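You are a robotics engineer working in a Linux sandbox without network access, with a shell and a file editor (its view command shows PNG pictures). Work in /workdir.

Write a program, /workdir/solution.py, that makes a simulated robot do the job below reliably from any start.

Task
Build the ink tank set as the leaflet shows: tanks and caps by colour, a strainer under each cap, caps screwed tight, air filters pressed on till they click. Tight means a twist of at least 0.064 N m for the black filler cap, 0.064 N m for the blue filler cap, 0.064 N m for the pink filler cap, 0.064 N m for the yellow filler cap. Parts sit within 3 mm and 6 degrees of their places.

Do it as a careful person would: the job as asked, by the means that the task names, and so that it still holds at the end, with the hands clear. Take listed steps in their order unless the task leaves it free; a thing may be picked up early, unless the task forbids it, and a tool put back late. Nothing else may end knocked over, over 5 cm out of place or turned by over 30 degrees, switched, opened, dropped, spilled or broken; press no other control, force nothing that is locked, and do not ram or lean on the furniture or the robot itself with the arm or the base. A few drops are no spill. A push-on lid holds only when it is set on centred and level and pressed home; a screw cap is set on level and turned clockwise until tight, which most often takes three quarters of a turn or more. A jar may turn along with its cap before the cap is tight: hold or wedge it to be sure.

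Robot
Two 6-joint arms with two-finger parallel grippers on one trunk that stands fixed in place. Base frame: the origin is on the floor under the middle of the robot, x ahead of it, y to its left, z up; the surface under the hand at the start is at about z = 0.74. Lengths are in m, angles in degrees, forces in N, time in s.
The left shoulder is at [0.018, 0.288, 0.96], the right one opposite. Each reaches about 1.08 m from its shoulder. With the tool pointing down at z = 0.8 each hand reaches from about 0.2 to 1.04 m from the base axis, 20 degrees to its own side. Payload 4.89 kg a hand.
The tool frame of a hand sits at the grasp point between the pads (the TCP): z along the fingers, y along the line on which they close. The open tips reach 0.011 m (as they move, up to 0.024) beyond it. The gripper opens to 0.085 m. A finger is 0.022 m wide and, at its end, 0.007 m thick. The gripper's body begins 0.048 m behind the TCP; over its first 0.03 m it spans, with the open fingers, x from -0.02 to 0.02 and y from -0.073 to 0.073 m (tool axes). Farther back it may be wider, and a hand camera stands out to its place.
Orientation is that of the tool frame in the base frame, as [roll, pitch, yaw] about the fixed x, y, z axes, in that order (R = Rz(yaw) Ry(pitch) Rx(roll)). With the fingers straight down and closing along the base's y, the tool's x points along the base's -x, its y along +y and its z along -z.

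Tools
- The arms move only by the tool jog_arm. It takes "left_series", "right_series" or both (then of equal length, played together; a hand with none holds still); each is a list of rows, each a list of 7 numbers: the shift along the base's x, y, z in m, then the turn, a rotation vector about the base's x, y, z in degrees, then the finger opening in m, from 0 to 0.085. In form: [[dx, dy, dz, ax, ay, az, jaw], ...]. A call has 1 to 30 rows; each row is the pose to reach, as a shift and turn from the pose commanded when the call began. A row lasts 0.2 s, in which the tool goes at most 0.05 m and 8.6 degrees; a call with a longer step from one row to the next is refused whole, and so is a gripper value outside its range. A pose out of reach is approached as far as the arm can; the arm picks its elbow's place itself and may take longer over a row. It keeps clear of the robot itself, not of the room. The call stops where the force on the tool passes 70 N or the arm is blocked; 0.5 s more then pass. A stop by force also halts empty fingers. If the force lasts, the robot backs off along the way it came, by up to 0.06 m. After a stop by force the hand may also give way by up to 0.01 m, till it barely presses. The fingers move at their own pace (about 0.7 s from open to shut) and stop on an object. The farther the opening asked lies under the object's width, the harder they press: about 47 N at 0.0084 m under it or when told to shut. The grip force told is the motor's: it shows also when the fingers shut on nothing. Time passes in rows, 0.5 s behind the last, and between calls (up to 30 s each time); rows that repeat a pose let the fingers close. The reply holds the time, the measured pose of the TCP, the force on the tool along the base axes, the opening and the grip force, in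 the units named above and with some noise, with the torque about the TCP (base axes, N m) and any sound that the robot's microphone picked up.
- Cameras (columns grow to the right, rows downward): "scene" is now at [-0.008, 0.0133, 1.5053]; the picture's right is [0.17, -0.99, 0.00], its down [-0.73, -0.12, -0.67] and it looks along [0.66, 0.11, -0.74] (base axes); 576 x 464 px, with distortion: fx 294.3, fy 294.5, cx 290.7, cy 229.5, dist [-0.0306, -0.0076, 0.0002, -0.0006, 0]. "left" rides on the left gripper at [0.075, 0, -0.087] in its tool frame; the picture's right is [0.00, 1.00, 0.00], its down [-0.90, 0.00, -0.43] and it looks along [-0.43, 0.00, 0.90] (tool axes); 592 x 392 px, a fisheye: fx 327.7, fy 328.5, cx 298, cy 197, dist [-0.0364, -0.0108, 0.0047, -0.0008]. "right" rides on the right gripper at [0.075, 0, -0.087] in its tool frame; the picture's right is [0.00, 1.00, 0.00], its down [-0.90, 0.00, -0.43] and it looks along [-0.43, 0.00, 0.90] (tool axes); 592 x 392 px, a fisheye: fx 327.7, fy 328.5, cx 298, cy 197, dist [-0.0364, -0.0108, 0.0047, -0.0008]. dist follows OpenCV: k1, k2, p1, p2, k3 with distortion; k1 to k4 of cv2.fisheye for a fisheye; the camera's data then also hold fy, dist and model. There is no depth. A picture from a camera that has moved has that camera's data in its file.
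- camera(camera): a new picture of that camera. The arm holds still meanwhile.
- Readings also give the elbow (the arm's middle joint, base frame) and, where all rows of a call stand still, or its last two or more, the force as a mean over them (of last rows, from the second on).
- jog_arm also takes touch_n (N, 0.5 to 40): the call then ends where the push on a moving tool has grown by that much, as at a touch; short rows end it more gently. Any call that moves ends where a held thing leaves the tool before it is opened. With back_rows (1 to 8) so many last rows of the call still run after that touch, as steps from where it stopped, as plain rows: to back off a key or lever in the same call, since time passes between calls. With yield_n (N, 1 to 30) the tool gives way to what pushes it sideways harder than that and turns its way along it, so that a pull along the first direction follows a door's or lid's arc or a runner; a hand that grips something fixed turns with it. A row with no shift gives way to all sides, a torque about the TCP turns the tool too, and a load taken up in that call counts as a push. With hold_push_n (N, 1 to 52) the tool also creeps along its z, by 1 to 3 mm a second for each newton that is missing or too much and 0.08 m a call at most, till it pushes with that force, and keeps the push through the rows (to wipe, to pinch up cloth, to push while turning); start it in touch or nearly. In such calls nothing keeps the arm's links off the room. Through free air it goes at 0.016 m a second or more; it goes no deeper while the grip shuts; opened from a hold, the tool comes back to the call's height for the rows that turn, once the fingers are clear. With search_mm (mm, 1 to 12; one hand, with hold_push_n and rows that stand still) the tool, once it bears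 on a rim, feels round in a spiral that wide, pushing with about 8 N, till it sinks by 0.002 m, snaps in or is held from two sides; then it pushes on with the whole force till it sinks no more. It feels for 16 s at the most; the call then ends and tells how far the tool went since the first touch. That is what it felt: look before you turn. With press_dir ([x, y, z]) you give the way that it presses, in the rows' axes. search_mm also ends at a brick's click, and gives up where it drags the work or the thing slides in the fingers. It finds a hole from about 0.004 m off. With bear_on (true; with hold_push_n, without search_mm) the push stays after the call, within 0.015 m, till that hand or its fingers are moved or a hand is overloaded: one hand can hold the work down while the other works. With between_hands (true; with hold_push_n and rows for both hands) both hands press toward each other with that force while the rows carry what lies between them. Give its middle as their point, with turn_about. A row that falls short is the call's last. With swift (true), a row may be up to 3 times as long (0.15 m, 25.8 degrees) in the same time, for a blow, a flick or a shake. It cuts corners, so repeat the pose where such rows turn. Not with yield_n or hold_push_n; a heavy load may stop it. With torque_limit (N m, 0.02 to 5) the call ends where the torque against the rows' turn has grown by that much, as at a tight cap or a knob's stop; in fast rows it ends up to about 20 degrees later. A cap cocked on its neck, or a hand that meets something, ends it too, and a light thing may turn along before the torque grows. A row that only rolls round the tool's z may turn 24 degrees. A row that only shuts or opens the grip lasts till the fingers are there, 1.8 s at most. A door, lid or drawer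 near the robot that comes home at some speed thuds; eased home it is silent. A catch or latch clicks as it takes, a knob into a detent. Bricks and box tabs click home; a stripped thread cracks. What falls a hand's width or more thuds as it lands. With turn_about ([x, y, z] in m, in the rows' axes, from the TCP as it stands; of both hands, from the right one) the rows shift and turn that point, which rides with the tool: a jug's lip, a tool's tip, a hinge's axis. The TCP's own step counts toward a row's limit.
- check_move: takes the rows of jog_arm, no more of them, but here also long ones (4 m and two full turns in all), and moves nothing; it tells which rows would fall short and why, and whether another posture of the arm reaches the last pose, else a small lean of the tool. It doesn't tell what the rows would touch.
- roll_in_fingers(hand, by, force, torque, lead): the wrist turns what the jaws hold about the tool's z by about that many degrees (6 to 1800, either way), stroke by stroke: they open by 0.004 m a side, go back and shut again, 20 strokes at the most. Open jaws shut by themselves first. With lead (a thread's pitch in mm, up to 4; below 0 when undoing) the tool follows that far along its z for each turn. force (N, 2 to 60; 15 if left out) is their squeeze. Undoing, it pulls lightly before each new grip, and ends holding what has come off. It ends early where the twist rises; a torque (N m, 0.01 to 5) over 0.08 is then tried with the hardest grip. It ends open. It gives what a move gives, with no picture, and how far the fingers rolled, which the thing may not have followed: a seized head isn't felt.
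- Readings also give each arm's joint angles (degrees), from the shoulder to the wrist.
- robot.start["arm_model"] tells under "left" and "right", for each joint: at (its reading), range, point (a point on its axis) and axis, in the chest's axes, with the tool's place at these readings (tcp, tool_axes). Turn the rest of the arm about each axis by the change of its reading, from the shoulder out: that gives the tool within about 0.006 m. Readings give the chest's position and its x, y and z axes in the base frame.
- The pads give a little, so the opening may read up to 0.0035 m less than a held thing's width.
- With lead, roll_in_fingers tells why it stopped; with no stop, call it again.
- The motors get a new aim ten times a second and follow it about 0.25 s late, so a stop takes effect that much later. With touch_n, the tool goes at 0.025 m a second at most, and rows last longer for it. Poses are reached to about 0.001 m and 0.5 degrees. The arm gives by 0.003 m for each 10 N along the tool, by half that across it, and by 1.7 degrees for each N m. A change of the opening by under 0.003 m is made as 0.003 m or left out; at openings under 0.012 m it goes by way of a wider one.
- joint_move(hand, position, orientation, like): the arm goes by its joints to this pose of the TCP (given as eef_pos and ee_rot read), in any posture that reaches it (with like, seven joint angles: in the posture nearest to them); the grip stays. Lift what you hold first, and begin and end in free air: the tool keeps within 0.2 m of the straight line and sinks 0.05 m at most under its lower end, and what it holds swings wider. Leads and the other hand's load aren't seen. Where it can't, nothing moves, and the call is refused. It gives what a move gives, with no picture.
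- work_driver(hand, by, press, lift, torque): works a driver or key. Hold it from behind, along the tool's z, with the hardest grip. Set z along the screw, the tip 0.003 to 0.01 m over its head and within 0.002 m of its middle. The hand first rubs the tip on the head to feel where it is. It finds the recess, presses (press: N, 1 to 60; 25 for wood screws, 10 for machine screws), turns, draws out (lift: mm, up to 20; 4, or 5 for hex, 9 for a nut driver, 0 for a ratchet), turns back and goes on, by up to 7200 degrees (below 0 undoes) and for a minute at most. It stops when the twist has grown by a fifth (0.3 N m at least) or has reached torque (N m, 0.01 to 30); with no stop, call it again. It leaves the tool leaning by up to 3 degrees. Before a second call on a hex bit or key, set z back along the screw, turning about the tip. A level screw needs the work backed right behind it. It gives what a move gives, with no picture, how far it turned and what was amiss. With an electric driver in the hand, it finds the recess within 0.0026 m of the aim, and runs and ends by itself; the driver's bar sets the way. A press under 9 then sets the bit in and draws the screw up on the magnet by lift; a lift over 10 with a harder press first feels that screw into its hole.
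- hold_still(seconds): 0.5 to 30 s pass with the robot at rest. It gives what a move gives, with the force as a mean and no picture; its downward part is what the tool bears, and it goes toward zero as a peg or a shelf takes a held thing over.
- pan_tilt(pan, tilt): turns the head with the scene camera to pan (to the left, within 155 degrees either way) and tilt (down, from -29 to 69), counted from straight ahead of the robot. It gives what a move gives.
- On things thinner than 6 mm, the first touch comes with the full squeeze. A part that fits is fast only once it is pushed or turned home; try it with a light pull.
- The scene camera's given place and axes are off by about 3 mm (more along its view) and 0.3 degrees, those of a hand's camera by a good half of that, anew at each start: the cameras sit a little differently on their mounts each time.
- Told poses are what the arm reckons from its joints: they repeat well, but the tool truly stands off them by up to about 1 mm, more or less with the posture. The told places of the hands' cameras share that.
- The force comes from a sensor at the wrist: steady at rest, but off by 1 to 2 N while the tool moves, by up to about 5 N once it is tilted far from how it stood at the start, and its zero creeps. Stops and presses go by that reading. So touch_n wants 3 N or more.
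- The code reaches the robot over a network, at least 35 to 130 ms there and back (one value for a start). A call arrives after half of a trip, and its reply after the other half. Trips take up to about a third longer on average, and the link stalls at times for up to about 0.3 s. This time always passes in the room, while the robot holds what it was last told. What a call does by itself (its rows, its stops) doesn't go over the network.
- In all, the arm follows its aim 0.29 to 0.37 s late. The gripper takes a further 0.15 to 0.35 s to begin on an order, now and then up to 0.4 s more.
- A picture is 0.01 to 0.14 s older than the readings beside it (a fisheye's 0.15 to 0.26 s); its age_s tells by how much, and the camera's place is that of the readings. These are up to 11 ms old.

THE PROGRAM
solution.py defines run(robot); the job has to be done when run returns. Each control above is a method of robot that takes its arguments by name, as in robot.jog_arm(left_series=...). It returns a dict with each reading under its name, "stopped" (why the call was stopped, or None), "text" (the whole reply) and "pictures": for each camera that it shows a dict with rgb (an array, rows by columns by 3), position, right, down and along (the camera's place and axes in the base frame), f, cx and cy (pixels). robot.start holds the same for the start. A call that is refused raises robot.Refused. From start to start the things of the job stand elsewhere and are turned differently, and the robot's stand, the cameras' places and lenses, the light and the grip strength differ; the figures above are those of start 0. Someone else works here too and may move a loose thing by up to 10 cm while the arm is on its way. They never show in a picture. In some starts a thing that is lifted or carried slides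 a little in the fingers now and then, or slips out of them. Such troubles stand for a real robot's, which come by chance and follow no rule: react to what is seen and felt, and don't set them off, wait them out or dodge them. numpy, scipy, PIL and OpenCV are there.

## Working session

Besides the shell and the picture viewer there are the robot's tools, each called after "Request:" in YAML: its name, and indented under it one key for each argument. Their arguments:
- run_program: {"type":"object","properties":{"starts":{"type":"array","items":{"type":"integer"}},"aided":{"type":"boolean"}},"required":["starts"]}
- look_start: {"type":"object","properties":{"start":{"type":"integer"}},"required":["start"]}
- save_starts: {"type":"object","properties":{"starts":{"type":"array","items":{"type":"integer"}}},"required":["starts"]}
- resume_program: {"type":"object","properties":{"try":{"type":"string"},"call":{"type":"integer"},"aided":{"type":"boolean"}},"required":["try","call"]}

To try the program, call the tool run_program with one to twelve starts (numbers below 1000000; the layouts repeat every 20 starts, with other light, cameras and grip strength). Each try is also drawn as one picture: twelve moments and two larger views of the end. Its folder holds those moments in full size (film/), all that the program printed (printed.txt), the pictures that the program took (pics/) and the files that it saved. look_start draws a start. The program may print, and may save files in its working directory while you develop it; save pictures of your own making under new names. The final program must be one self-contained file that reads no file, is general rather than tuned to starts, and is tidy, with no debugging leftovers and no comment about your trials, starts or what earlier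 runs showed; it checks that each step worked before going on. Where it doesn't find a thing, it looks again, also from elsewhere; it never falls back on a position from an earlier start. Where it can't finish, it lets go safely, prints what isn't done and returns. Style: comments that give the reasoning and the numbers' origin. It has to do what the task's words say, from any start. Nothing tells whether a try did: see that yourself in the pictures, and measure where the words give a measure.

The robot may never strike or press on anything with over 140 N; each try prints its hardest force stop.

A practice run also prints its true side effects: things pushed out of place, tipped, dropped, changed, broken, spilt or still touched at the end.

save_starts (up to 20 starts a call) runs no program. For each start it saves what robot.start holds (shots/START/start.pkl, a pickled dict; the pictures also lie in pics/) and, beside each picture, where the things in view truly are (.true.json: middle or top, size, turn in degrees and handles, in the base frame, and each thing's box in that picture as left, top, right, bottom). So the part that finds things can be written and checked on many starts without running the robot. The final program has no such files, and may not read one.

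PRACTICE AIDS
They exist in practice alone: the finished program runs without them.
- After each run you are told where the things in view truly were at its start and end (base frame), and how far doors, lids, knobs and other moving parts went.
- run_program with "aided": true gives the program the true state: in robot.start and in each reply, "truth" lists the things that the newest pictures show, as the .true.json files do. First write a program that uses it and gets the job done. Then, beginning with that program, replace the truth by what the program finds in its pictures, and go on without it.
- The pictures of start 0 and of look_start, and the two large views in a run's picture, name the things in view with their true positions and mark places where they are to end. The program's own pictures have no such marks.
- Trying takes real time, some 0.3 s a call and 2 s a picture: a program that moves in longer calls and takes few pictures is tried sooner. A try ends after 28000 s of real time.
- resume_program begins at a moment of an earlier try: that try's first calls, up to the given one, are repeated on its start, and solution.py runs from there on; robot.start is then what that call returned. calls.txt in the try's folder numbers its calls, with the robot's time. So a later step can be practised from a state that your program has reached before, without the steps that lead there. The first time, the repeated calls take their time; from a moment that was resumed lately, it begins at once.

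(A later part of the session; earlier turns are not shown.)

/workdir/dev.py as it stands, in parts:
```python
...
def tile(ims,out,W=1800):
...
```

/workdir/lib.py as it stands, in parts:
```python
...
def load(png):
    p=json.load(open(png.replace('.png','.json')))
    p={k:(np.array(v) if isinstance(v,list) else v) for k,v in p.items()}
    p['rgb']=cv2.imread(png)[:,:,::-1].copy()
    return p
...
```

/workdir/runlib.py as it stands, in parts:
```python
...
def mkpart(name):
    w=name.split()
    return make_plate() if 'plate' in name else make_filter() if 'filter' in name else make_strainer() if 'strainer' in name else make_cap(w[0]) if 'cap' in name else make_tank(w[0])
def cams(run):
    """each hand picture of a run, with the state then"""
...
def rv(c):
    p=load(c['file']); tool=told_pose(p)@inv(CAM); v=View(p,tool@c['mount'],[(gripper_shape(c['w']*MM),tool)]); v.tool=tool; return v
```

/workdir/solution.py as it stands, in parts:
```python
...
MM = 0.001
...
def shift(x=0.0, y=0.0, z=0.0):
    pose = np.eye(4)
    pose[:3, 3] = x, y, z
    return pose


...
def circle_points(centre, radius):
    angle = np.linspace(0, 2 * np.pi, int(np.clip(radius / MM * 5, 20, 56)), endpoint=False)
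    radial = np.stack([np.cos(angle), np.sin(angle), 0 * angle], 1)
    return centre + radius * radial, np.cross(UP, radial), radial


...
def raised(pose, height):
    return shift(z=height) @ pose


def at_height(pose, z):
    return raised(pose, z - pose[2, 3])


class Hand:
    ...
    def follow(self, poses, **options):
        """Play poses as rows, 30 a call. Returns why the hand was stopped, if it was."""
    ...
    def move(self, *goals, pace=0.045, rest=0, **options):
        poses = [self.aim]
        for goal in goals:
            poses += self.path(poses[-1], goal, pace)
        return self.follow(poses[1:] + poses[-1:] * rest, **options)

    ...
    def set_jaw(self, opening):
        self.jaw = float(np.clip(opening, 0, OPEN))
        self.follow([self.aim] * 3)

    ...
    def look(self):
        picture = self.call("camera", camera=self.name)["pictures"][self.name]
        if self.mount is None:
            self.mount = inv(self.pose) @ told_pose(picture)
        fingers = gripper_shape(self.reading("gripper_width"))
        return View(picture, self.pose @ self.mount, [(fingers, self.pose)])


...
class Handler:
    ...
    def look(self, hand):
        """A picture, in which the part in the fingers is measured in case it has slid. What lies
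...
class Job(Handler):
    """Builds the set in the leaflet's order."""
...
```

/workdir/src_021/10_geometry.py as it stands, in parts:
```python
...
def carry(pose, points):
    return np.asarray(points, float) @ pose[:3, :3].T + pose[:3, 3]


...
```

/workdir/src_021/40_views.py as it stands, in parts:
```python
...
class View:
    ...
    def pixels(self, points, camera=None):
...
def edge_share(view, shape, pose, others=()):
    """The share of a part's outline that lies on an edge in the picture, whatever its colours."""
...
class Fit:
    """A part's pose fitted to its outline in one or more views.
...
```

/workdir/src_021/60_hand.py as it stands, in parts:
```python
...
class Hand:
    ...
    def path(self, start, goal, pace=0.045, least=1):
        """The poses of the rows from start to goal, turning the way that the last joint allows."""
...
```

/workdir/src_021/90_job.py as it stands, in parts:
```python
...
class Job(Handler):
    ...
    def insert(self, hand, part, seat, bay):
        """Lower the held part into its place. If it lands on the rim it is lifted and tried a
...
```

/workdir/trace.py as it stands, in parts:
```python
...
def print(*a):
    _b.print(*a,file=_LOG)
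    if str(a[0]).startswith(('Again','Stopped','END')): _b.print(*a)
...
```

View /workdir/v/f74.png

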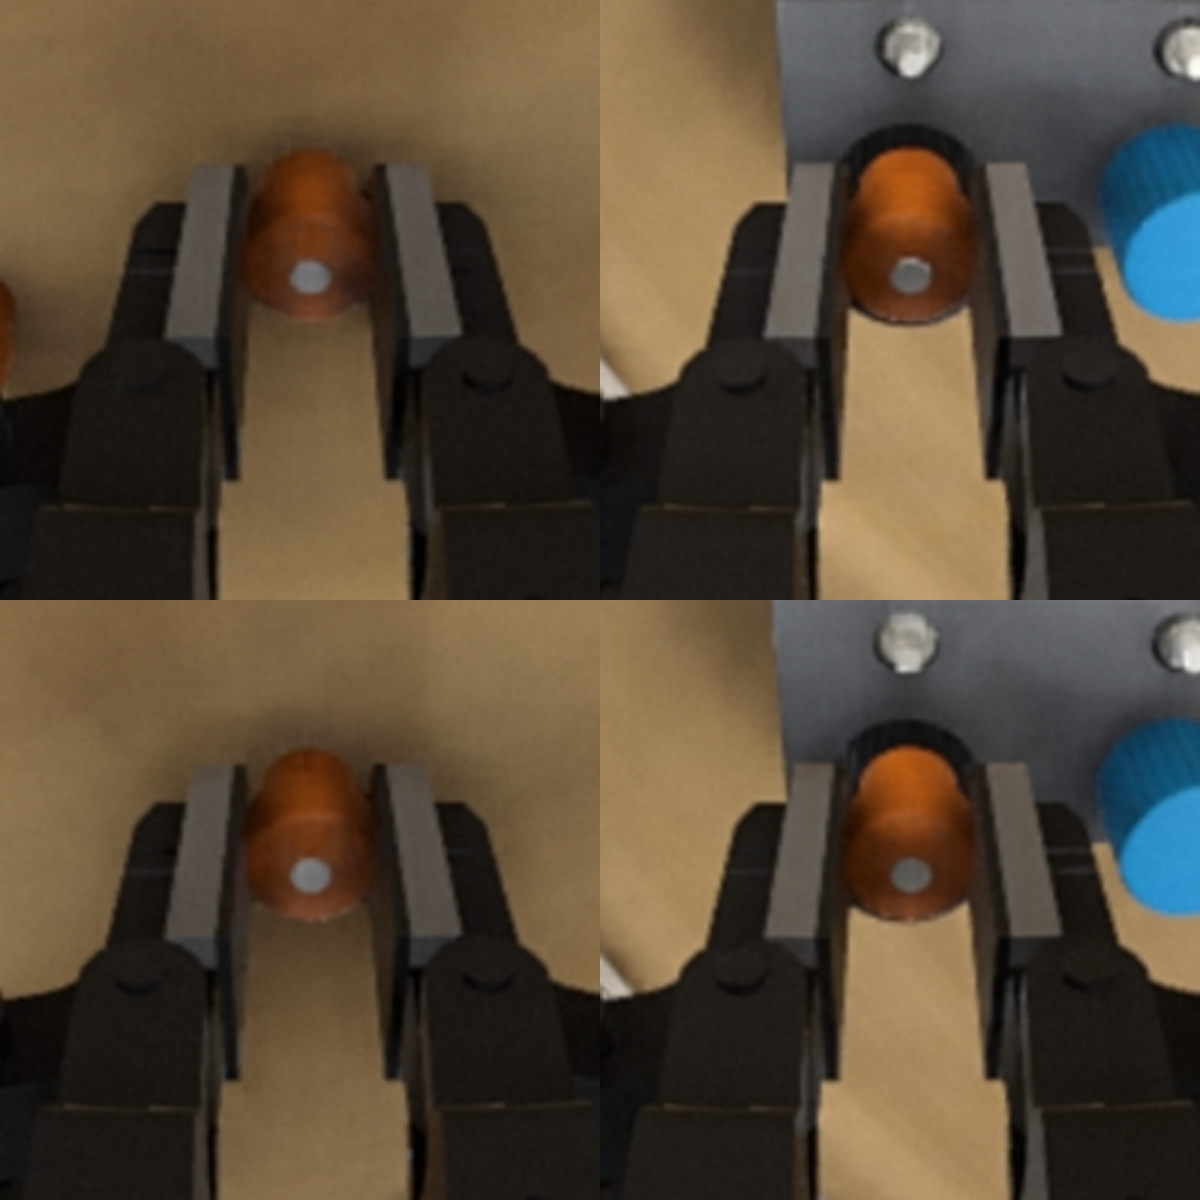

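```bash
cd /workdir && cat t_slide.py; grep -h SLIDE runs/01[589]_*/printed.txt runs/021_*/printed.txt | cut -c1-140
```

```text
from runlib import *
import sys,types
for run in sys.argv[1:]:
    C=[c for c in cams(run) if c['loaded'] and 'pick' not in c['who']]
    out=[]
    ref=None
    for c in C:
        v=rv(c); p=mkpart(c['part']); h=types.SimpleNamespace(load=p,pose=v.tool)
        ref=c['ref']
        s0=edge_share(v,p.shape,v.tool@ref)
        fits=[Handler.fit_in_fingers(h,v,s@ref) for s in slides(p.way.bite*MM)]
        sh=[edge_share(v,p.shape,f.pose) for f in fits]
        k=int(np.argmax(sh)); f=fits[k]
        px=lambda q:v.pixels(carry(q,p.corners))
        d=[np.median(norm(px(f.pose)-px(v.tool@ref))) for f in fits]
        out.append('%s L%d %.2f|%.2f d%.1f|%.2f d%.1f'%(c['part'][:8],c['line'],s0,sh[0],d[0],sh[k],d[k]))
    print(run); print('\n'.join('   '.join('%-42s'%x for x in out[i:i+3]) for i in range(0,len(out),3)))
    SLIDE blue tank (-0.5 0.4 66.7) [  0.1   0.3 180. ] -> (-0.3 -0.1 68.7) [  0.7  -0.5 179.8]
    SLIDE pink cap (0.0 0.1 35.2) [ 0.  -0.1  0. ] -> (-0.4 0.1 33.4) [ 0.  -0.2  0. ]
    SLIDE air filter (-0.6 0.1 31.2) [-0.2 -0.3 -0. ] -> (-0.8 0.1 30.8) [-0.2  0.2 -0. ]
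    SLIDE cover plate (0.4 0.3 17.8) [  -0.5   -0.1 -179.8] -> (0.3 0.3 22.0) [   0.3   -0.2 -179.8]
    SLIDE air filter (-0.2 -1.1 31.6) [-0.1  0.3  0. ] -> (-4.0 -1.5 38.2) [-0.1  3.8 -0. ]
    SLIDE air filter (0.1 -0.3 31.0) [ 0.2 -0.   0. ] -> (-1.9 -0.4 34.4) [0.2 2.7 0. ]
    SLIDE yellow tank (-0.2 0.9 65.9) [-0.1 -0.2 -0. ] -> (-0.1 0.8 70.4) [-0.  -0.2 -0. ]
    SLIDE cover plate (-0.5 0.7 17.6) [-0.2 -0.1 -0.3] -> (-0.5 0.8 20.9) [-0.   0.1 -0.2]
    SLIDE air filter (-0.2 0.7 31.6) [-0.2  0.1  0. ] -> (-0.4 0.8 34.7) [-0.1  0.4  0. ]
    SLIDE black tank (0.3 -0.3 65.4) [  0.2   0.2 179.9] -> (-0.9 -0.4 56.6) [ -3.1   0.5 179.8]
    SLIDE black tank (-0.9 -0.4 56.6) [ -3.1   0.5 179.8] -> (0.3 -0.3 57.3) [ -0.7   0.6 179.9]
    SLIDE black tank (0.3 -0.3 57.3) [ -0.7   0.6 179.9] -> (0.0 -0.3 56.6) [ -1.7   0.8 179.7]
    SLIDE black tank (0.0 -0.3 56.6) [ -1.7   0.8 179.7] -> (0.3 -0.3 57.5) [ -0.6   0.7 179.8]
    SLIDE black tank (0.3 -0.3 57.5) [ -0.6   0.7 179.8] -> (-0.6 -0.2 55.8) [ -3.1   1.  179.8]
    SLIDE black tank (-0.6 -0.2 55.8) [ -3.1   1.  179.8] -> (0.3 -0.2 57.5) [ -0.5   0.8 179.8]
    SLIDE black tank (0.3 -0.2 57.5) [ -0.5   0.8 179.8] -> (-0.1 -0.2 56.8) [ -1.6   1.  179.8]
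    SLIDE black tank (-0.1 -0.2 56.8) [ -1.6   1.  179.8] -> (0.7 -0.1 68.7) [ -0.    0.6 179.7]
    SLIDE black tank (-0.0 -0.3 66.5) [ -0.    0.2 179.8] -> (-0.9 -0.4 59.0) [ -2.4   0.6 179.7]
    SLIDE black tank (-0.9 -0.4 59.0) [ -2.4   0.6 179.7] -> (-0.2 -0.3 59.1) [ -1.3   0.8 179.7]
    SLIDE black tank (-0.2 -0.3 59.1) [ -1.3   0.8 179.7] -> (0.3 -0.3 59.9) [ -0.1   0.7 179.8]
    SLIDE black tank (0.3 -0.3 59.9) [ -0.1   0.7 179.8] -> (-0.3 -0.3 59.0) [ -1.6   0.9 179.9]
    SLIDE black tank (-0.3 -0.3 59.0) [ -1.6   0.9 179.9] -> (0.2 -0.3 59.9) [ -0.2   0.8 179.8]
    SLIDE black tank (0.2 -0.3 59.9) [ -0.2   0.8 179.8] -> (-0.7 -0.3 58.4) [ -2.6   0.9 179.8]
    SLIDE black tank (-0.7 -0.3 58.4) [ -2.6   0.9 179.8] -> (0.2 -0.2 60.1) [ -0.1   0.8 179.9]
    SLIDE black tank (0.2 -0.2 60.1) [ -0.1   0.8 179.9] -> (-0.3 -0.2 59.2) [ -1.4   0.9 179.8]
    SLIDE black tank (-0.3 -0.2 59.2) [ -1.4   0.9 179.8] -> (0.1 -0.2 60.1) [ -0.2   0.9 179.8]
    SLIDE black tank (0.1 -0.2 60.1) [ -0.2   0.9 179.8] -> (-0.5 -0.2 58.8) [ -2.1   1.1 180. ]
    SLIDE black tank (-0.5 -0.2 58.8) [ -2.1   1.1 180. ] -> (0.7 -0.1 71.5) [  0.8   0.6 179.8]
    SLIDE black tank (-0.6 -0.1 69.6) [  0.2  -0.2 -90.2] -> (-0.3 -0.1 75.0) [ -0.3   0.3 -90.1]
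    SLIDE strainer (8.5 1.1 40.6) [-0.2 20.1  0. ] -> (6.1 2.1 43.8) [-0.  18.6 -0. ]
    SLIDE air filter (0.3 1.9 31.4) [ 0.1  0.2 -0. ] -> (-2.6 2.1 36.4) [0.1 3.1 0. ]
    SLIDE black tank (-0.5 -0.0 66.3) [ 0.3 -0.3  0.1] -> (-0.4 -0.1 68.5) [ 0.2 -0.3  0.1]
    SLIDE yellow tank (-0.4 0.4 66.7) [-0.1 -0.1  0.1] -> (-0.0 0.2 68.8) [-0.1 -0.1  0.1]
    SLIDE black tank (-0.8 0.8 66.0) [ -0.6   0.1 180. ] -> (-0.4 0.8 70.2) [  0.3   0.  179.9]
    SLIDE pink tank (-0.0 0.6 65.9) [0.  0.1 0.2] -> (0.9 0.7 68.2) [-0.   0.7  0.2]
    SLIDE strainer (-0.1 0.6 42.6) [-0.1 -0.  -0. ] -> (-0.2 0.7 44.6) [-0.1 -0.2  0. ]
    SLIDE black tank (-0.5 0.3 66.2) [ -0.3   0.4 179.9] -> (-0.6 0.1 69.0) [ -0.4   0.1 179.8]
    SLIDE pink tank (-0.5 -0.1 66.6) [ 0.1 -0.1  0.2] -> (-0.2 -0.1 71.9) [0.  0.5 0.1]
    SLIDE strainer (8.0 1.0 40.8) [-0.2 20.   0. ] -> (6.4 1.1 46.3) [-0.1 17.7  0. ]
    SLIDE black tank (-0.2 0.3 66.4) [ -0.   -0.3 179.8] -> (0.2 0.3 76.3) [  0.6  -0.1 179.8]
    SLIDE blue tank (-0.6 0.5 66.0) [  0.1  -0.3 179.5] -> (16.4 1.1 82.9) [ 22.9   0.4 178.3]
    SLIDE cover plate (0.4 0.6 17.4) [  -0.3   -0.2 -179.9] -> (0.3 0.7 20.7) [ -0.7   0.3 180. ]
    SLIDE strainer (-19.7 -1.4 35.2) [  83.1   -0.3 -159.3] -> (-16.5 -1.4 36.3) [  70.8   -0.4 -165.2]
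    SLIDE air filter (-1.0 0.1 31.7) [-0.1  0.2  0. ] -> (-2.2 0.1 33.8) [-0.   0.4  0. ]
    SLIDE blue cap (-5.7 -0.2 34.0) [ -0.2 -19.9  -0. ] -> (-5.5 -0.2 35.0) [ -0.2 -19.4  -0. ]
    SLIDE yellow cap (-0.3 0.1 35.2) [-0.2  0.  -0. ] -> (0.3 0.1 27.4) [ -0.2 -10.   -0. ]
    SLIDE black tank (-0.0 0.3 66.4) [  0.1   0.3 179.9] -> (0.3 0.3 67.1) [  1.1   0.1 179.7]
    SLIDE strainer (0.1 0.2 42.6) [-0.2  0.1  0. ] -> (0.2 0.3 44.3) [-0.2  0.9 -0. ]
    SLIDE air filter (-0.3 0.9 32.1) [-0.1 -0.3 -0. ] -> (-1.6 1.0 34.3) [-0.1  0.7 -0. ]
    SLIDE strainer (-0.1 0.5 42.6) [-0.1  0.2  0. ] -> (-0.3 0.5 44.8) [-0.1 -0.1  0. ]
    SLIDE cover plate (0.1 0.6 17.8) [ -0.2   0.6 179.9] -> (-0.1 0.6 22.8) [ -0.5   0.4 179.9]
    SLIDE air filter (-0.0 0.4 31.5) [-0. -0. -0.] -> (-1.1 0.5 34.7) [0.  5.5 0. ]
    SLIDE air filter (13.1 -0.2 17.6) [ 0.1 89.8  0.1] -> (12.5 -0.2 18.5) [ 0.1 90.7  0.1]
    SLIDE air filter (-0.7 0.3 31.9) [ 0.2 -0.2  0. ] -> (-0.5 0.3 33.2) [ 0.2 -1.5 -0. ]
    SLIDE black tank (-0.2 0.4 66.4) [ -0.2  -0.2 179.9] -> (-0.3 0.5 72.9) [   0.4    0.1 -180. ]
    SLIDE air filter (-0.3 0.5 31.4) [ 0.1  0.  -0. ] -> (-1.0 0.4 31.6) [0.1 0.1 0. ]
    SLIDE yellow tank (-0.5 0.5 66.9) [-0.2  0.  -0.1] -> (-0.7 0.7 72.2) [-0.3 -0.6 -0.1]
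    SLIDE yellow cap (-0.4 0.3 34.8) [-0.  -0.2  0. ] -> (-0.6 0.4 31.5) [0.  0.5 0. ]
```

```bash
cd /workdir && export OMP_NUM_THREADS=1 OPENBLAS_NUM_THREADS=1; cat > t_slide2.py <<'EOF'
from runlib import *
import sys,types,pickle
out=[]
for run in sys.argv[2:]:
    C=cams(run); last=None
    for k,c in enumerate(C):
        if 'fit_in_fingers<pick' in ''.join(c['fits']): last=c; first=True; continue
        if not ('look<look' in c['who']) or last is None or not c['loaded']: continue
        if not first: continue
        first=False
        v=rv(c); p=mkpart(last['part']); ref=c['ref']
        pose=v.tool@ref
        s0=edge_share(v,p.shape,pose)
        f0=Fit([v],p.shape,pose,(0.1,)*6,(2,))
        sl=[f for f in c['fits'] if 'SLIDE' in f]
        txt='%s L%d %s e%.2f c%.2f %s'%(run[5:],c['line'],p.name,s0,f0.score,sl[0].split('(',1)[1] if sl else '')
        px=v.pixels(carry(pose,p.corners)); lo=np.maximum(px.min(0)-15,0).astype(int); hi=(px.max(0)+15).astype(int)
        a,b=[cv2.imread(x['file'])[lo[1]:hi[1],lo[0]:hi[0]] for x in (last,c)]
        out.append((txt,a,b,bool(sl),p.kind,s0,f0.score))
pickle.dump(out,open(sys.argv[1],'wb'))
EOF
(python3 t_slide2.py /tmp/sl1.pkl runs/018_* runs/019_* &  python3 t_slide2.py /tmp/sl2.pkl runs/021_*; wait) 2>&1 | tail -5
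python3 - <<'EOF'
import pickle
O=pickle.load(open('/tmp/sl1.pkl','rb'))+pickle.load(open('/tmp/sl2.pkl','rb'))
for i,o in enumerate(O): print(i,o[0])
EOF
```

```text
0 018_start47 L594 air filter e0.74 c0.87 
1 018_start51 L91 black tank e0.46 c0.28 -0.8 0.8 66.0) [ -0.6   0.1 180. ] -> (-0.4 0.8 70.2) [  0.3   0.  179.9]
2 018_start51 L161 pink tank e0.47 c0.12 -0.0 0.6 65.9) [0.  0.1 0.2] -> (0.9 0.7 68.2) [-0.   0.7  0.2]
3 018_start51 L276 strainer e0.28 c0.06 -0.1 0.6 42.6) [-0.1 -0.  -0. ] -> (-0.2 0.7 44.6) [-0.1 -0.2  0. ]
4 018_start52 L68 black tank e0.43 c0.34 -0.5 0.3 66.2) [ -0.3   0.4 179.9] -> (-0.6 0.1 69.0) [ -0.4   0.1 179.8]
5 018_start52 L138 pink tank e0.42 c0.41 -0.5 -0.1 66.6) [ 0.1 -0.1  0.2] -> (-0.2 -0.1 71.9) [0.  0.5 0.1]
6 018_start52 L364 strainer e0.40 c0.09 8.0 1.0 40.8) [-0.2 20.   0. ] -> (6.4 1.1 46.3) [-0.1 17.7  0. ]
7 019_start54 L69 black tank e0.44 c0.41 -0.2 0.3 66.4) [ -0.   -0.3 179.8] -> (0.2 0.3 76.3) [  0.6  -0.1 179.8]
8 019_start55 L105 blue tank e0.15 c0.08 -0.6 0.5 66.0) [  0.1  -0.3 179.5] -> (16.4 1.1 82.9) [ 22.9   0.4 178.3]
9 019_start55 L232 cover plate e0.30 c0.15 0.4 0.6 17.4) [  -0.3   -0.2 -179.9] -> (0.3 0.7 20.7) [ -0.7   0.3 180. ]
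10 019_start55 L448 strainer e0.68 c0.25 
11 019_start55 L486 strainer e0.64 c0.58 -19.7 -1.4 35.2) [  83.1   -0.3 -159.3] -> (-16.5 -1.4 36.3) [  70.8   -0.4 -165.2]
12 019_start56 L753 air filter e0.74 c0.69 -1.0 0.1 31.7) [-0.1  0.2  0. ] -> (-2.2 0.1 33.8) [-0.   0.4  0. ]
13 019_start61 L420 blue cap e0.61 c0.47 -5.7 -0.2 34.0) [ -0.2 -19.9  -0. ] -> (-5.5 -0.2 35.0) [ -0.2 -19.4  -0. ]
14 019_start61 L574 yellow cap e0.10 c0.12 -0.3 0.1 35.2) [-0.2  0.  -0. ] -> (0.3 0.1 27.4) [ -0.2 -10.   -0. ]
15 019_start62 L69 black tank e0.73 c0.74 -0.0 0.3 66.4) [  0.1   0.3 179.9] -> (0.3 0.3 67.1) [  1.1   0.1 179.7]
16 019_start62 L278 strainer e0.21 c0.09 0.1 0.2 42.6) [-0.2  0.1  0. ] -> (0.2 0.3 44.3) [-0.2  0.9 -0. ]
17 019_start68 L329 strainer e0.66 c0.57 
18 019_start68 L774 air filter e0.69 c0.66 -0.3 0.9 32.1) [-0.1 -0.3 -0. ] -> (-1.6 1.0 34.3) [-0.1  0.7 -0. ]
19 021_start71 L332 strainer e0.31 c0.08 -0.1 0.5 42.6) [-0.1  0.2  0. ] -> (-0.3 0.5 44.8) [-0.1 -0.1  0. ]
20 021_start72 L333 strainer e0.34 c0.26 
21 021_start73 L187 cover plate e0.21 c0.10 0.1 0.6 17.8) [ -0.2   0.6 179.9] -> (-0.1 0.6 22.8) [ -0.5   0.4 179.9]
22 021_start74 L662 air filter e0.65 c0.78 -0.0 0.4 31.5) [-0. -0. -0.] -> (-1.1 0.5 34.7) [0.  5.5 0. ]
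23 021_start74 L870 air filter e0.51 c0.49 13.1 -0.2 17.6) [ 0.1 89.8  0.1] -> (12.5 -0.2 18.5) [ 0.1 90.7  0.1]
24 021_start75 L809 air filter e0.22 c0.19 -0.7 0.3 31.9) [ 0.2 -0.2  0. ] -> (-0.5 0.3 33.2) [ 0.2 -1.5 -0. ]
25 021_start77 L70 black tank e0.46 c0.41 -0.2 0.4 66.4) [ -0.2  -0.2 179.9] -> (-0.3 0.5 72.9) [   0.4    0.1 -180. ]
26 021_start77 L727 air filter e0.54 c0.46 -0.3 0.5 31.4) [ 0.1  0.  -0. ] -> (-1.0 0.4 31.6) [0.1 0.1 0. ]
27 021_start83 L185 yellow tank e0.44 c0.36 -0.5 0.5 66.9) [-0.2  0.  -0.1] -> (-0.7 0.7 72.2) [-0.3 -0.6 -0.1]
28 021_start83 L629 yellow cap e0.15 c0.19 -0.4 0.3 34.8) [-0.  -0.2  0. ] -> (-0.6 0.4 31.5) [0.  0.5 0. ]
```

```bash
cd /workdir && cat > /tmp/s.py <<'EOF'
import sys; sys.path.insert(0,'/workdir')
from dev import *
import pickle
O=pickle.load(open('/tmp/sl1.pkl','rb'))+pickle.load(open('/tmp/sl2.pkl','rb'))
ims=[]
for i in (3,12,13,14,17,18,20,23,24,26,28,10):
    t,a,b=O[i][:3]; im=cv2.resize(np.hstack([a,b]),None,fx=2.6,fy=2.6,interpolation=cv2.INTER_CUBIC); cv2.putText(im,str(i),(2,14),0,0.6,(0,255,255),2); ims.append(im)
tile(ims,'v/sl.png',1500)
EOF
python3 /tmp/s.py
```

```text
(no output)
```

View /workdir/v/sl.png

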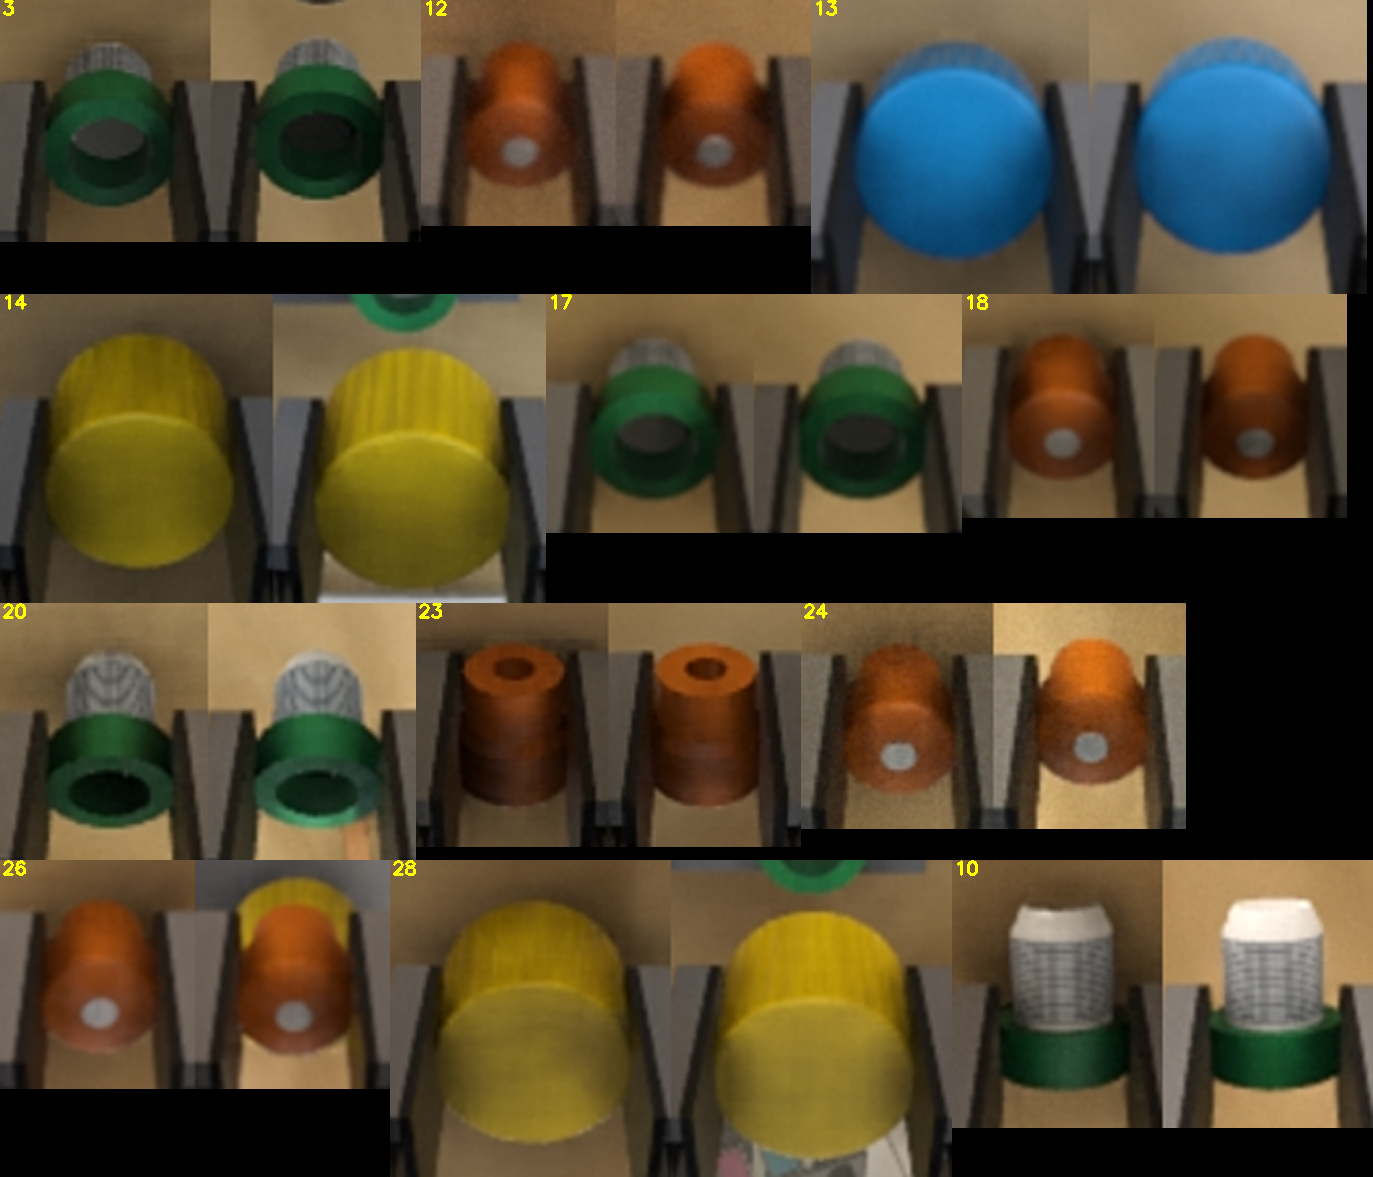

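```bash
cd /workdir && cat > x3.py <<'EOF'

def run(robot):
    job=Job(robot); h=job.left
    h.jaw=0.0
    top=at_height(h.aim,0.857); h.move(top,pace=0.01)
    h.move(raised(top,-0.017),pace=0.0012,touch_n=4)
    a=h.aim
    for k in range(2):
        pts=circle_points(np.zeros(3),2.5*MM)[0][::2]
        for p in pts: pass
        h.follow([shift(*p)@a for p in pts]+[a],hold_push_n=6)
        a=h.aim
    h.follow([h.aim]*5,hold_push_n=12)
    h.move(top,pace=0.01)
    h.move(raised(top,-0.017),pace=0.0012,touch_n=4)
    h.move(raised(top,0.03),pace=0.01)
EOF
cat src/*.py trace.py x3.py > solution.py
```

```text
(no output)
```

Request:
resume_program:
  try: "021_start73"
  call: 124

```text
start 73: the program ran to its end; ended at 281 s after 8 calls; force stops 0; side effects: none; picture: runs/023_start73/film.png
truly, at the start (base frame, m): tank holder middle [0.668, 0.211, 0.754], turned 64.0 degrees; black ink tank middle [0.485, 0.43, 0.786], turned -44.0 degrees; ink strainer middle [0.704, 0.054, 0.752], turned 154.0 degrees; blue ink tank middle [0.455, 0.31, 0.786], turned 141.0 degrees; ink strainer middle [0.776, 0.0, 0.752], turned -118.0 degrees; pink ink tank middle [0.601, 0.543, 0.786], turned -35.0 degrees; ink strainer middle [0.815, -0.146, 0.752], turned 47.0 degrees; yellow ink tank middle [0.571, 0.388, 0.786], turned 23.0 degrees; ink strainer middle [0.747, -0.134, 0.752], turned -103.0 degrees; tank cover plate middle [0.71, 0.53, 0.754], turned -90.0 degrees; black filler cap middle [0.539, 0.067, 0.752], turned -114.0 degrees; air filter middle [0.61, 0.055, 0.75], turned 170.0 degrees; blue filler cap middle [0.448, -0.185, 0.752], turned 115.0 degrees; air filter middle [0.627, -0.106, 0.75], turned -146.0 degrees;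 pink filler cap middle [0.474, 0.138, 0.752], turned 145.0 degrees; air filter middle [0.568, -0.101, 0.75], turned -89.0 degrees
truly, at the end (base frame, m): tank holder middle [0.668, 0.211, 0.754], turned 64.0 degrees; black ink tank middle [0.626, 0.144, 0.794], turned 64.0 degrees; ink strainer middle [0.704, 0.054, 0.752], turned 154.0 degrees; blue ink tank middle [0.649, 0.191, 0.794], turned 64.0 degrees; ink strainer middle [0.776, 0.0, 0.752], turned -118.0 degrees; pink ink tank middle [0.671, 0.238, 0.794], turned 64.0 degrees; ink strainer middle [0.815, -0.146, 0.752], turned 47.0 degrees; yellow ink tank middle [0.694, 0.284, 0.794], turned 64.0 degrees; ink strainer middle [0.747, -0.134, 0.752], turned -103.0 degrees; tank cover plate middle [0.66, 0.214, 0.82], turned 64.0 degrees; black filler cap middle [0.539, 0.067, 0.752], turned -114.0 degrees; air filter middle [0.61, 0.055, 0.75], turned 170.0 degrees; blue filler cap middle [0.448, -0.185, 0.752], turned 115.0 degrees; air filter middle [0.627, -0.106, 0.75], turned -146.0 degrees; pink filler cap middle [0.474, 0.138, 0.752], turned 145.0 degrees; air filter middle [0.568, -0.101, 0.75], turned -89.0 degrees
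```

Request:
resume_program:
  try: "021_start75"
  call: 117

```text
start 75: the program ran to its end; ended at 271 s after 8 calls; force stops 0; side effects: none; picture: runs/024_start75/film.png
truly, at the start (base frame, m): tank holder middle [0.723, 0.192, 0.754], turned -169.0 degrees; black ink tank middle [0.514, 0.438, 0.786], turned -24.0 degrees; ink strainer middle [0.783, 0.021, 0.752], turned -108.0 degrees; blue ink tank middle [0.63, 0.326, 0.786], turned 99.0 degrees; ink strainer middle [0.846, -0.085, 0.752], turned -22.0 degrees; pink ink tank middle [0.736, 0.533, 0.786], turned 121.0 degrees; ink strainer middle [0.873, -0.13, 0.752], turned -7.0 degrees; yellow ink tank middle [0.592, 0.415, 0.786], turned -100.0 degrees; ink strainer middle [0.719, -0.096, 0.752], turned -71.0 degrees; tank cover plate middle [0.853, 0.455, 0.754], turned -80.0 degrees; black filler cap middle [0.568, -0.184, 0.752], turned -165.0 degrees; air filter middle [0.7, -0.045, 0.75], turned 45.0 degrees; blue filler cap middle [0.646, -0.258, 0.752], turned 45.0 degrees; air filter middle [0.668, -0.103, 0.75], turned 19.0 degrees; pink filler cap middle [0.52, 0.079, 0.752], turned 142.0 degrees; air filter middle [0.666, -0.172, 0.75], turned -29.0 degrees
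truly, at the end (base frame, m): tank holder middle [0.723, 0.192, 0.754], turned -169.0 degrees; black ink tank middle [0.802, 0.198, 0.794], turned -169.0 degrees; ink strainer middle [0.783, 0.021, 0.752], turned -108.0 degrees; blue ink tank middle [0.75, 0.188, 0.794], turned -169.0 degrees; ink strainer middle [0.846, -0.085, 0.752], turned -22.0 degrees; pink ink tank middle [0.699, 0.178, 0.794], turned -169.0 degrees; ink strainer middle [0.873, -0.13, 0.752], turned -7.0 degrees; yellow ink tank middle [0.648, 0.168, 0.794], turned -169.0 degrees; ink strainer middle [0.719, -0.096, 0.752], turned -71.0 degrees; tank cover plate middle [0.725, 0.182, 0.82], turned -169.0 degrees; black filler cap middle [0.568, -0.184, 0.752], turned -165.0 degrees; air filter middle [0.7, -0.045, 0.75], turned 45.0 degrees; blue filler cap middle [0.646, -0.258, 0.752], turned 45.0 degrees; air filter middle [0.668, -0.103, 0.75], turned 19.0 degrees; pink filler cap middle [0.52, 0.079, 0.752], turned 142.0 degrees; air filter middle [0.666, -0.172, 0.75], turned -29.0 degrees
```

```bash
cd /workdir && cut -c1-220 runs/023_start73/log.txt runs/024_start75/log.txt; cat sub.py
```

```text
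  #1 r207 t266 l  n4  -> (634.1 170.3 857.2) y-25.8 l0.2 F[ 0.1 -0.6  0.5] Tz0.000 w0.0/0.0 g39 
  #2 r210 t268 l  n15 {'touch_n': 4} -> (633.9 170.2 851.8) y-25.8 l0.2 F[ 0.1 -0.3  0.8] Tz0.010 w0.0/0.0 g39 ['stopped in row 8 (left hand)']
  #3 r219 t270 l  n11 {'hold_push_n': 6} -> (634.6 169.1 846.4) y-25.8 l0.2 F[-0.9 -1.7  6.7] Tz0.000 w0.0/0.0 g38 
  #4 r231 t273 l  n11 {'hold_push_n': 6} -> (634.7 169.2 846.4) y-25.8 l0.2 F[-0.5 -1.6  6.7] Tz0.030 w0.0/0.0 g38 
  #5 r239 t275 l  n5 {'hold_push_n': 12} -> (634.5 169.3 846.4) y-25.8 l0.4 F[ 0.6 -1.1 10.8] Tz0.010 w0.0/0.0 g38 
  #6 r243 t276 l  n2  -> (632.7 170.9 855.3) y-25.8 l0.2 F[-0.2 -0.4 -0.3] Tz-0.010 w0.0/0.0 g38 
  #7 r248 t279 l  n13 {'touch_n': 4} -> (633.2 170.7 846.5) y-25.8 l0.2 F[ 0.3 -0.1  1. ] Tz0.010 w0.0/0.0 g38 ['stopped in row 10 (left hand']
  #8 r251 t280 l  n5  -> (632.8 170.6 886.2) y-25.8 l0.2 F[-0.2 -0.8 -1. ] Tz-0.010 w0.0/0.0 g39 
  #1 r263 t256 l  n4  -> (776.0 188.1 856.9) y-78.9 l0.1 F[-0.7  0.3  0.5] Tz0.010 w0.0/0.0 g35 
  #2 r266 t258 l  n15 {'touch_n': 4} -> (776.3 188.0 851.8) y-78.9 l0.1 F[-0.1  0.5  1.3] Tz0.000 w0.0/0.0 g34 ['stopped in row 8 (left hand)']
  #3 r274 t261 l  n11 {'hold_push_n': 6} -> (776.1 187.5 846.5) y-79.0 l0.2 F[-1.5 -0.6  6.3] Tz-0.030 w0.0/0.0 g33 
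  #4 r288 t264 l  n11 {'hold_push_n': 6} -> (776.5 187.6 846.5) y-79.0 l0.2 F[ 0.  -0.7  4.2] Tz-0.020 w0.0/0.0 g32 
  #5 r297 t265 l  n5 {'hold_push_n': 12} -> (776.4 187.7 846.5) y-78.9 l0.4 F[ 0.2 -0.6 11.5] Tz0.020 w0.0/0.0 g33 
  #6 r301 t266 l  n2  -> (776.1 188.7 853.6) y-78.9 l0.1 F[-0.4  0.3  0. ] Tz-0.010 w0.0/0.0 g34 
  #7 r306 t269 l  n12 {'touch_n': 4} -> (776.1 188.7 846.5) y-78.9 l0.1 F[-0.4  0.8  1. ] Tz0.000 w0.0/0.0 g35 ['stopped in row 10 (left hand']
  #8 r309 t270 l  n5  -> (776.0 188.7 886.6) y-78.9 l0.1 F[-0.4  0.1 -0.5] Tz-0.030 w0.0/0.0 g35 
def sub(f,a,b,n=1):
    import glob
    f=glob.glob('/workdir/src/%s*'%f)[0] if f.isdigit() else f
    s=open(f).read(); assert s.count(a)>=1,(f,a); assert n==0 or s.count(a)==n,(f,a,s.count(a)); open(f,'w').write(s.replace(a,b))
def block(f,start,end,new):
    import glob
    f=glob.glob('/workdir/src/%s*'%f)[0] if f.isdigit() else f
    s=open(f).read(); a=s.index(start); b=s.index(end,a+1) if end else len(s); open(f,'w').write(s[:a]+new+s[b:])
```

```bash
cd /workdir && cat > x2.py <<'EOF'

def run(robot):
    job=Job(robot); h=job.left
    top=at_height(h.aim,0.78); h.move(top); h.set_jaw(0.0)
    h.move(raised(top,-0.02),pace=0.0012,touch_n=4)
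    h.move(shift(-0.04,0,0)@h.aim,pace=0.004,hold_push_n=5)
    h.move(raised(h.aim,0.03),pace=0.01)
    h.look()
EOF
cat src/*.py trace.py x2.py > solution.py
```

```text
(no output)
```

Request:
resume_program:
  try: "021_start69"
  call: 118

```text
start 69: the program ran to its end; ended at 284 s after 6 calls; force stops 0; side effects: none; picture: runs/025_start69/film.png
truly, at the start (base frame, m): tank holder middle [0.639, 0.114, 0.754], turned -4.0 degrees; black ink tank middle [0.542, 0.486, 0.786], turned -120.0 degrees; ink strainer middle [0.629, -0.039, 0.752], turned -82.0 degrees; blue ink tank middle [0.547, 0.238, 0.786], turned -139.0 degrees; ink strainer middle [0.738, -0.133, 0.753], turned -14.0 degrees; pink ink tank middle [0.662, 0.605, 0.786], turned -171.0 degrees; ink strainer middle [0.802, -0.135, 0.752], turned -10.0 degrees; yellow ink tank middle [0.596, 0.344, 0.786], turned -109.0 degrees; ink strainer middle [0.804, -0.264, 0.752], turned 31.0 degrees; tank cover plate middle [0.832, 0.421, 0.754], turned -89.0 degrees; black filler cap middle [0.539, -0.067, 0.752], turned 77.0 degrees; air filter middle [0.5, 0.094, 0.75], turned -117.0 degrees; blue filler cap middle [0.594, -0.31, 0.752], turned 155.0 degrees; air filter middle [0.612, -0.116, 0.75], turned 72.0 degrees; pink filler cap middle [0.505, -0.136, 0.752], turned 154.0 degrees; air filter middle [0.659, -0.174, 0.75], turned -66.0 degrees
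truly, at the end (base frame, m): tank holder middle [0.639, 0.114, 0.754], turned -4.0 degrees; black ink tank middle [0.562, 0.128, 0.794], turned -5.0 degrees; ink strainer middle [0.629, -0.039, 0.752], turned -82.0 degrees; blue ink tank middle [0.613, 0.125, 0.794], turned -4.0 degrees; ink strainer middle [0.738, -0.133, 0.753], turned -14.0 degrees; pink ink tank middle [0.665, 0.121, 0.794], turned -4.0 degrees; ink strainer middle [0.802, -0.135, 0.752], turned -10.0 degrees; yellow ink tank middle [0.717, 0.118, 0.794], turned -4.0 degrees; ink strainer middle [0.804, -0.264, 0.752], turned 31.0 degrees; tank cover plate middle [0.724, 0.418, 0.742], turned -88.0 degrees; black filler cap middle [0.539, -0.067, 0.752], turned 77.0 degrees; air filter middle [0.5, 0.094, 0.75], turned -117.0 degrees; blue filler cap middle [0.594, -0.31, 0.752], turned 155.0 degrees; air filter middle [0.612, -0.116, 0.75], turned 72.0 degrees; pink filler cap middle [0.505, -0.136, 0.752], turned 154.0 degrees; air filter middle [0.659, -0.174, 0.75], turned -66.0 degrees
```

```bash
cd /workdir && cut -c1-220 runs/025_start69/log.txt
```

```text
  #1 r2 t273 l  n1  -> (763.0 416.6 780.0) y-88.9 l0.3 F[0.  0.1 0.2] Tz-0.010 w85.1/85.0 g0 
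  #2 r3 t276 l set_jaw n3  -> (762.9 416.6 780.0) y-88.9 l0.3 F[-0.2  0.   0.2] Tz-0.010 w0.0/0.0 g33 
  #3 r8 t279 l  n17 {'touch_n': 4} -> (763.1 416.6 768.9) y-88.9 l0.2 F[0.2 0.4 1.1] Tz0.020 w0.0/0.0 g33 ['stopped in row 13 (left hand']
  #4 r17 t282 l  n11 {'hold_push_n': 5} -> (724.5 417.1 769.1) y-88.8 l0.5 F[ 2.3 -0.3  6.4] Tz0.010 w0.0/0.0 g33 
  #5 r20 t284 l  n4  -> (722.9 417.0 796.1) y-88.9 l0.3 F[ 0.  -0.1  0. ] Tz-0.030 w0.0/0.0 g33 
  #6 l cam look r21
```

```bash
cd /workdir && sed -n 392,450p runs/021_start77/printed.txt | grep -v "fit fit_in_fingers<look" | cut -c1-260; grep -n "slipped" -B3 runs/021_start7[37]/printed.txt | grep "stopped" | cut -c1-300
```

```text
  #236 r964 t494 l travel<feel<screw n3 {'touch_n': 6} -> (635.0 164.5 884.1) y70.9 l0.0 F[-0.1  0.1  0.4] Tz-0.010 w0.0/0.0 g26 
  #237 r968 t497 l feel<screw n15 {'touch_n': 4} -> (635.2 164.4 874.5) y70.9 l0.0 F[-0.3 -0.1  1.3] Tz0.010 w0.0/0.0 g30 ['stopped in row 13 (left hand']
  #238 r970 t498 l rise<feel<screw n1  -> (635.2 164.7 891.9) y70.9 l0.0 F[ 0.1  0.1 -0.5] Tz-0.010 w0.0/0.0 g27 
    height -0.1
>> inspect ['left', 'black cap'] cpu 83
  #239 r971 t499 l travel<view_set<inspect n4  -> (641.4 183.9 892.2) y70.9 l0.0 F[-0.5 -0.8 -0.2] Tz0.000 w0.0/0.0 g26 
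  #240 l cam look<look<view_set r972
    fit confirm<sight<view_set 0.75/981 [ 0.15  0.12  0.12 -0.3   0.01  0.04] (557.6 179.9 740.1) y161.1 l0.3
    fit inspect 0.94/86 [ 0.06 -0.74 -1.41 -0.29  0.23  0.  ] (635.1 165.4 824.6) y161.1 l0.4
>> install ['blue cap', 1] cpu 84
>> pick ['blue cap', ''] cpu 84
  #241 r975 t504 l travel<pick<fetch n16  -> (427.1 -233.0 892.2) y-45.0 l0.3 F[0.  0.4 0.1] Tz0.010 w41.2/40.8 g0 
  #242 r978 t509 l travel<pick<fetch n20 {'touch_n': 6} -> (427.9 -233.0 798.1) y-44.9 l0.1 F[0.1 0.2 0.4] Tz0.010 w41.2/40.8 g0 
  #243 l cam look<pick<fetch r979
    fit confirm<sight<pick 1.00/86 [ 3.04  3.01 -0.06 -0.04 -0.    0.  ] (430.9 -229.8 739.9) y0.0 l0.0
  #244 r979 t510 l pick<fetch n1  -> (431.1 -229.6 798.7) y-44.9 l0.1 F[-0.1 -0.2  0. ] Tz-0.010 w41.2/40.8 g0 
  #245 r981 t512 l pick<fetch n6 {'touch_n': 5} -> (431.3 -229.7 775.1) y-44.9 l0.1 F[0.2 0.3 0. ] Tz0.000 w41.2/40.8 g0 
  #246 r983 t515 l set_jaw<pick<fetch n3  -> (431.3 -229.6 775.2) y-44.9 l0.1 F[0.2 0.1 0. ] Tz0.000 w28.3/22.3 g39 
  #247 l cam look<pick<fetch r984
    fit fit_in_fingers<pick<fetch 1.00/52 [ 0.62  0.41 -0.27 -0.01 -0.14 -0.  ] (432.0 -229.6 739.7) y-44.9 l0.1
  #248 r985 t516 l pick<fetch n2  -> (430.8 -229.6 794.5) y-44.9 l0.1 F[-0.1  0.  -0.8] Tz0.000 w28.3/22.3 g0 
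Again, since the blue cap slipped out of the fingers
>> free_hands [] cpu 84
  #249 r986 t518 l set_jaw<let_go<free_hands n3  -> (430.8 -229.6 794.4) y-44.9 l0.5 F[-0.2 -0.1 -0.4] Tz0.000 w40.1/40.3 g0 
  #250 r987 t519 l rise<free_hands n4  -> (430.8 -229.4 891.1) y-44.9 l0.4 F[ 0.  -0.2 -0.7] Tz-0.010 w40.1/40.3 g0 
>> find ['blue cap'] cpu 84
  #251 r991 t525 l travel<find<fetch n23  -> (470.0 600.7 1079.9) y-0.0 l0.2 F[-0.1 -0.1 -0.2] Tz0.000 w40.1/40.3 g0 
  #252 r993 t528 r travel<find<fetch n13  -> (431.0 -229.2 999.8) y8.8 l15.0 F[-0.2 -0.4  0.7] Tz0.040 w85.1/85.0 g0 
  #253 r cam look<look<find r993
>> locate [''] cpu 84
    at blue cap (438.6 -229.4 740.0) y-0.0 l0.0
>> pick ['blue cap', ''] cpu 86
  #254 r998 t533 r travel<pick<fetch n11  -> (469.2 -601.0 1080.0) y0.2 l0.1 F[-0.3  0.5  0. ] Tz0.010 w85.1/85.0 g0 
  #255 r1001 t538 l travel<pick<fetch n23  -> (438.7 -229.6 892.4) y-44.9 l0.3 F[-0.3  0.5  0.1] Tz-0.010 w40.1/40.8 g0 
  #256 r1004 t543 l travel<pick<fetch n20 {'touch_n': 6} -> (438.6 -230.0 798.3) y-45.0 l0.3 F[-0.4  0.2  0.7] Tz0.000 w40.1/40.8 g0 
  #257 l cam look<pick<fetch r1004
    fit confirm<sight<pick 1.00/86 [ 1.84  2.68 -0.05 -0.04 -0.01  0.  ] (440.4 -226.8 739.9) y0.0 l0.0
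  #258 r1005 t544 l pick<fetch n1  -> (439.8 -227.4 798.4) y-45.0 l0.3 F[-0.4 -0.1  0.1] Tz0.010 w40.1/40.8 g0 
  #259 r1006 t546 l pick<fetch n6 {'touch_n': 5} -> (440.3 -226.6 774.9) y-45.0 l0.2 F[-0.1  0.1  0.6] Tz0.010 w40.1/40.8 g0 
  #260 r1009 t549 l set_jaw<pick<fetch n3  -> (440.3 -226.6 775.0) y-45.0 l0.2 F[ 0.  -0.1  0.6] Tz0.010 w28.3/22.3 g39 
  #261 l cam look<pick<fetch r1010
    fit fit_in_fingers<pick<fetch 1.00/52 [ 0.44  0.41 -0.54 -0.01 -0.33 -0.  ] (441.0 -226.8 739.4) y-45.0 l0.3
  #262 r1011 t550 l pick<fetch n2  -> (440.3 -226.4 794.7) y-45.0 l0.2 F[ 0.3  0.  -0.6] Tz-0.010 w28.3/22.3 g30 
    held (-0.1 0.5 35.0) [-0.2  0.1  0. ] ref (-0.6 0.5 35.6) [-0.2 -0.2  0. ]
>> insert ['left', 'blue cap', '', 1] cpu 86
  #263 r1017 t555 l travel<view_set<insert n20  -> (591.0 196.7 903.2) y71.1 l0.2 F[-0.3 -0.3  0.3] Tz-0.010 w28.3/22.3 g39 
  #264 l cam look<look<view_set r1018
    fit confirm<sight<view_set 0.74/982 [-0.29  0.23  0.15 -0.37  0.1  -0.02] (557.8 179.6 740.1) y161.1 l0.4
    fit insert 0.73/93 [-0.39  0.51 -0.    0.    0.    0.  ] (582.6 170.6 748.0) y161.1 l0.0
  #265 r1021 t556 l travel<insert n2  -> (586.0 180.3 901.5) y71.0 l0.3 F[0.2 0.5 0.1] Tz0.000 w28.3/22.3 g39 
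  #266 r1022 t558 l travel<insert n4 {'touch_n': 6} -> (586.3 180.3 887.5) y71.1 l0.4 F[ 0.1  0.2 -0.2] Tz0.010 w28.3/22.3 g39 
  #267 r1028 t562 l insert n22 {'touch_n': 4} -> (586.4 180.2 875.3) y71.1 l0.4 F[0.1 0.  1. ] Tz0.020 w28.3/22.3 g39 ['stopped in row 14 (left hand']
  #268 l cam look<look<insert r1029
  #269 r1032 t563 l insert n4  -> (585.1 180.7 885.3) y71.0 l0.3 F[ 0.4  0.  -0.2] Tz-0.030 w28.3/22.3 g39 
  #270 r1040 t568 l insert n21 {'touch_n': 4} -> (585.3 180.5 867.2) y71.0 l0.2 F[0.5 0.2 0.8] Tz0.000 w28.3/22.3 g38 ['stopped in row 19 (left hand']
  #271 r1043 t569 l set_jaw<let_go<insert n3  -> (585.2 180.5 867.2) y71.0 l0.2 F[0.2 0.3 0.2] Tz0.000 w40.5/40.3 g0 
>> screw ['left', 'blue cap'] cpu 87
  #272 r1044 t571 l spin<screw n4  -> (585.2 180.6 867.2) y146.8 l0.2 F[0.2 0.5 0. ] Tz0.010 w40.5/40.8 g0 
  #273 r1045 t572 l screw n1  -> (585.3 180.6 863.4) y146.6 l0.2 F[-0.1  0.4  0.4] Tz0.010 w40.5/40.8 g0 
runs/021_start73/printed.txt-454-  #250 r926 t482 r travel<set_down<relocate n7 {'touch_n': 6} -> (537.4 262.0 805.3) y45.6 l0.1 F[ 0.2 -0.5 -0.1] Tz0.010 w15.8/16.0 g0 ['stopped in row 4 (right hand): the held thing left the tool; the commanded pose is now the measured one']
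```

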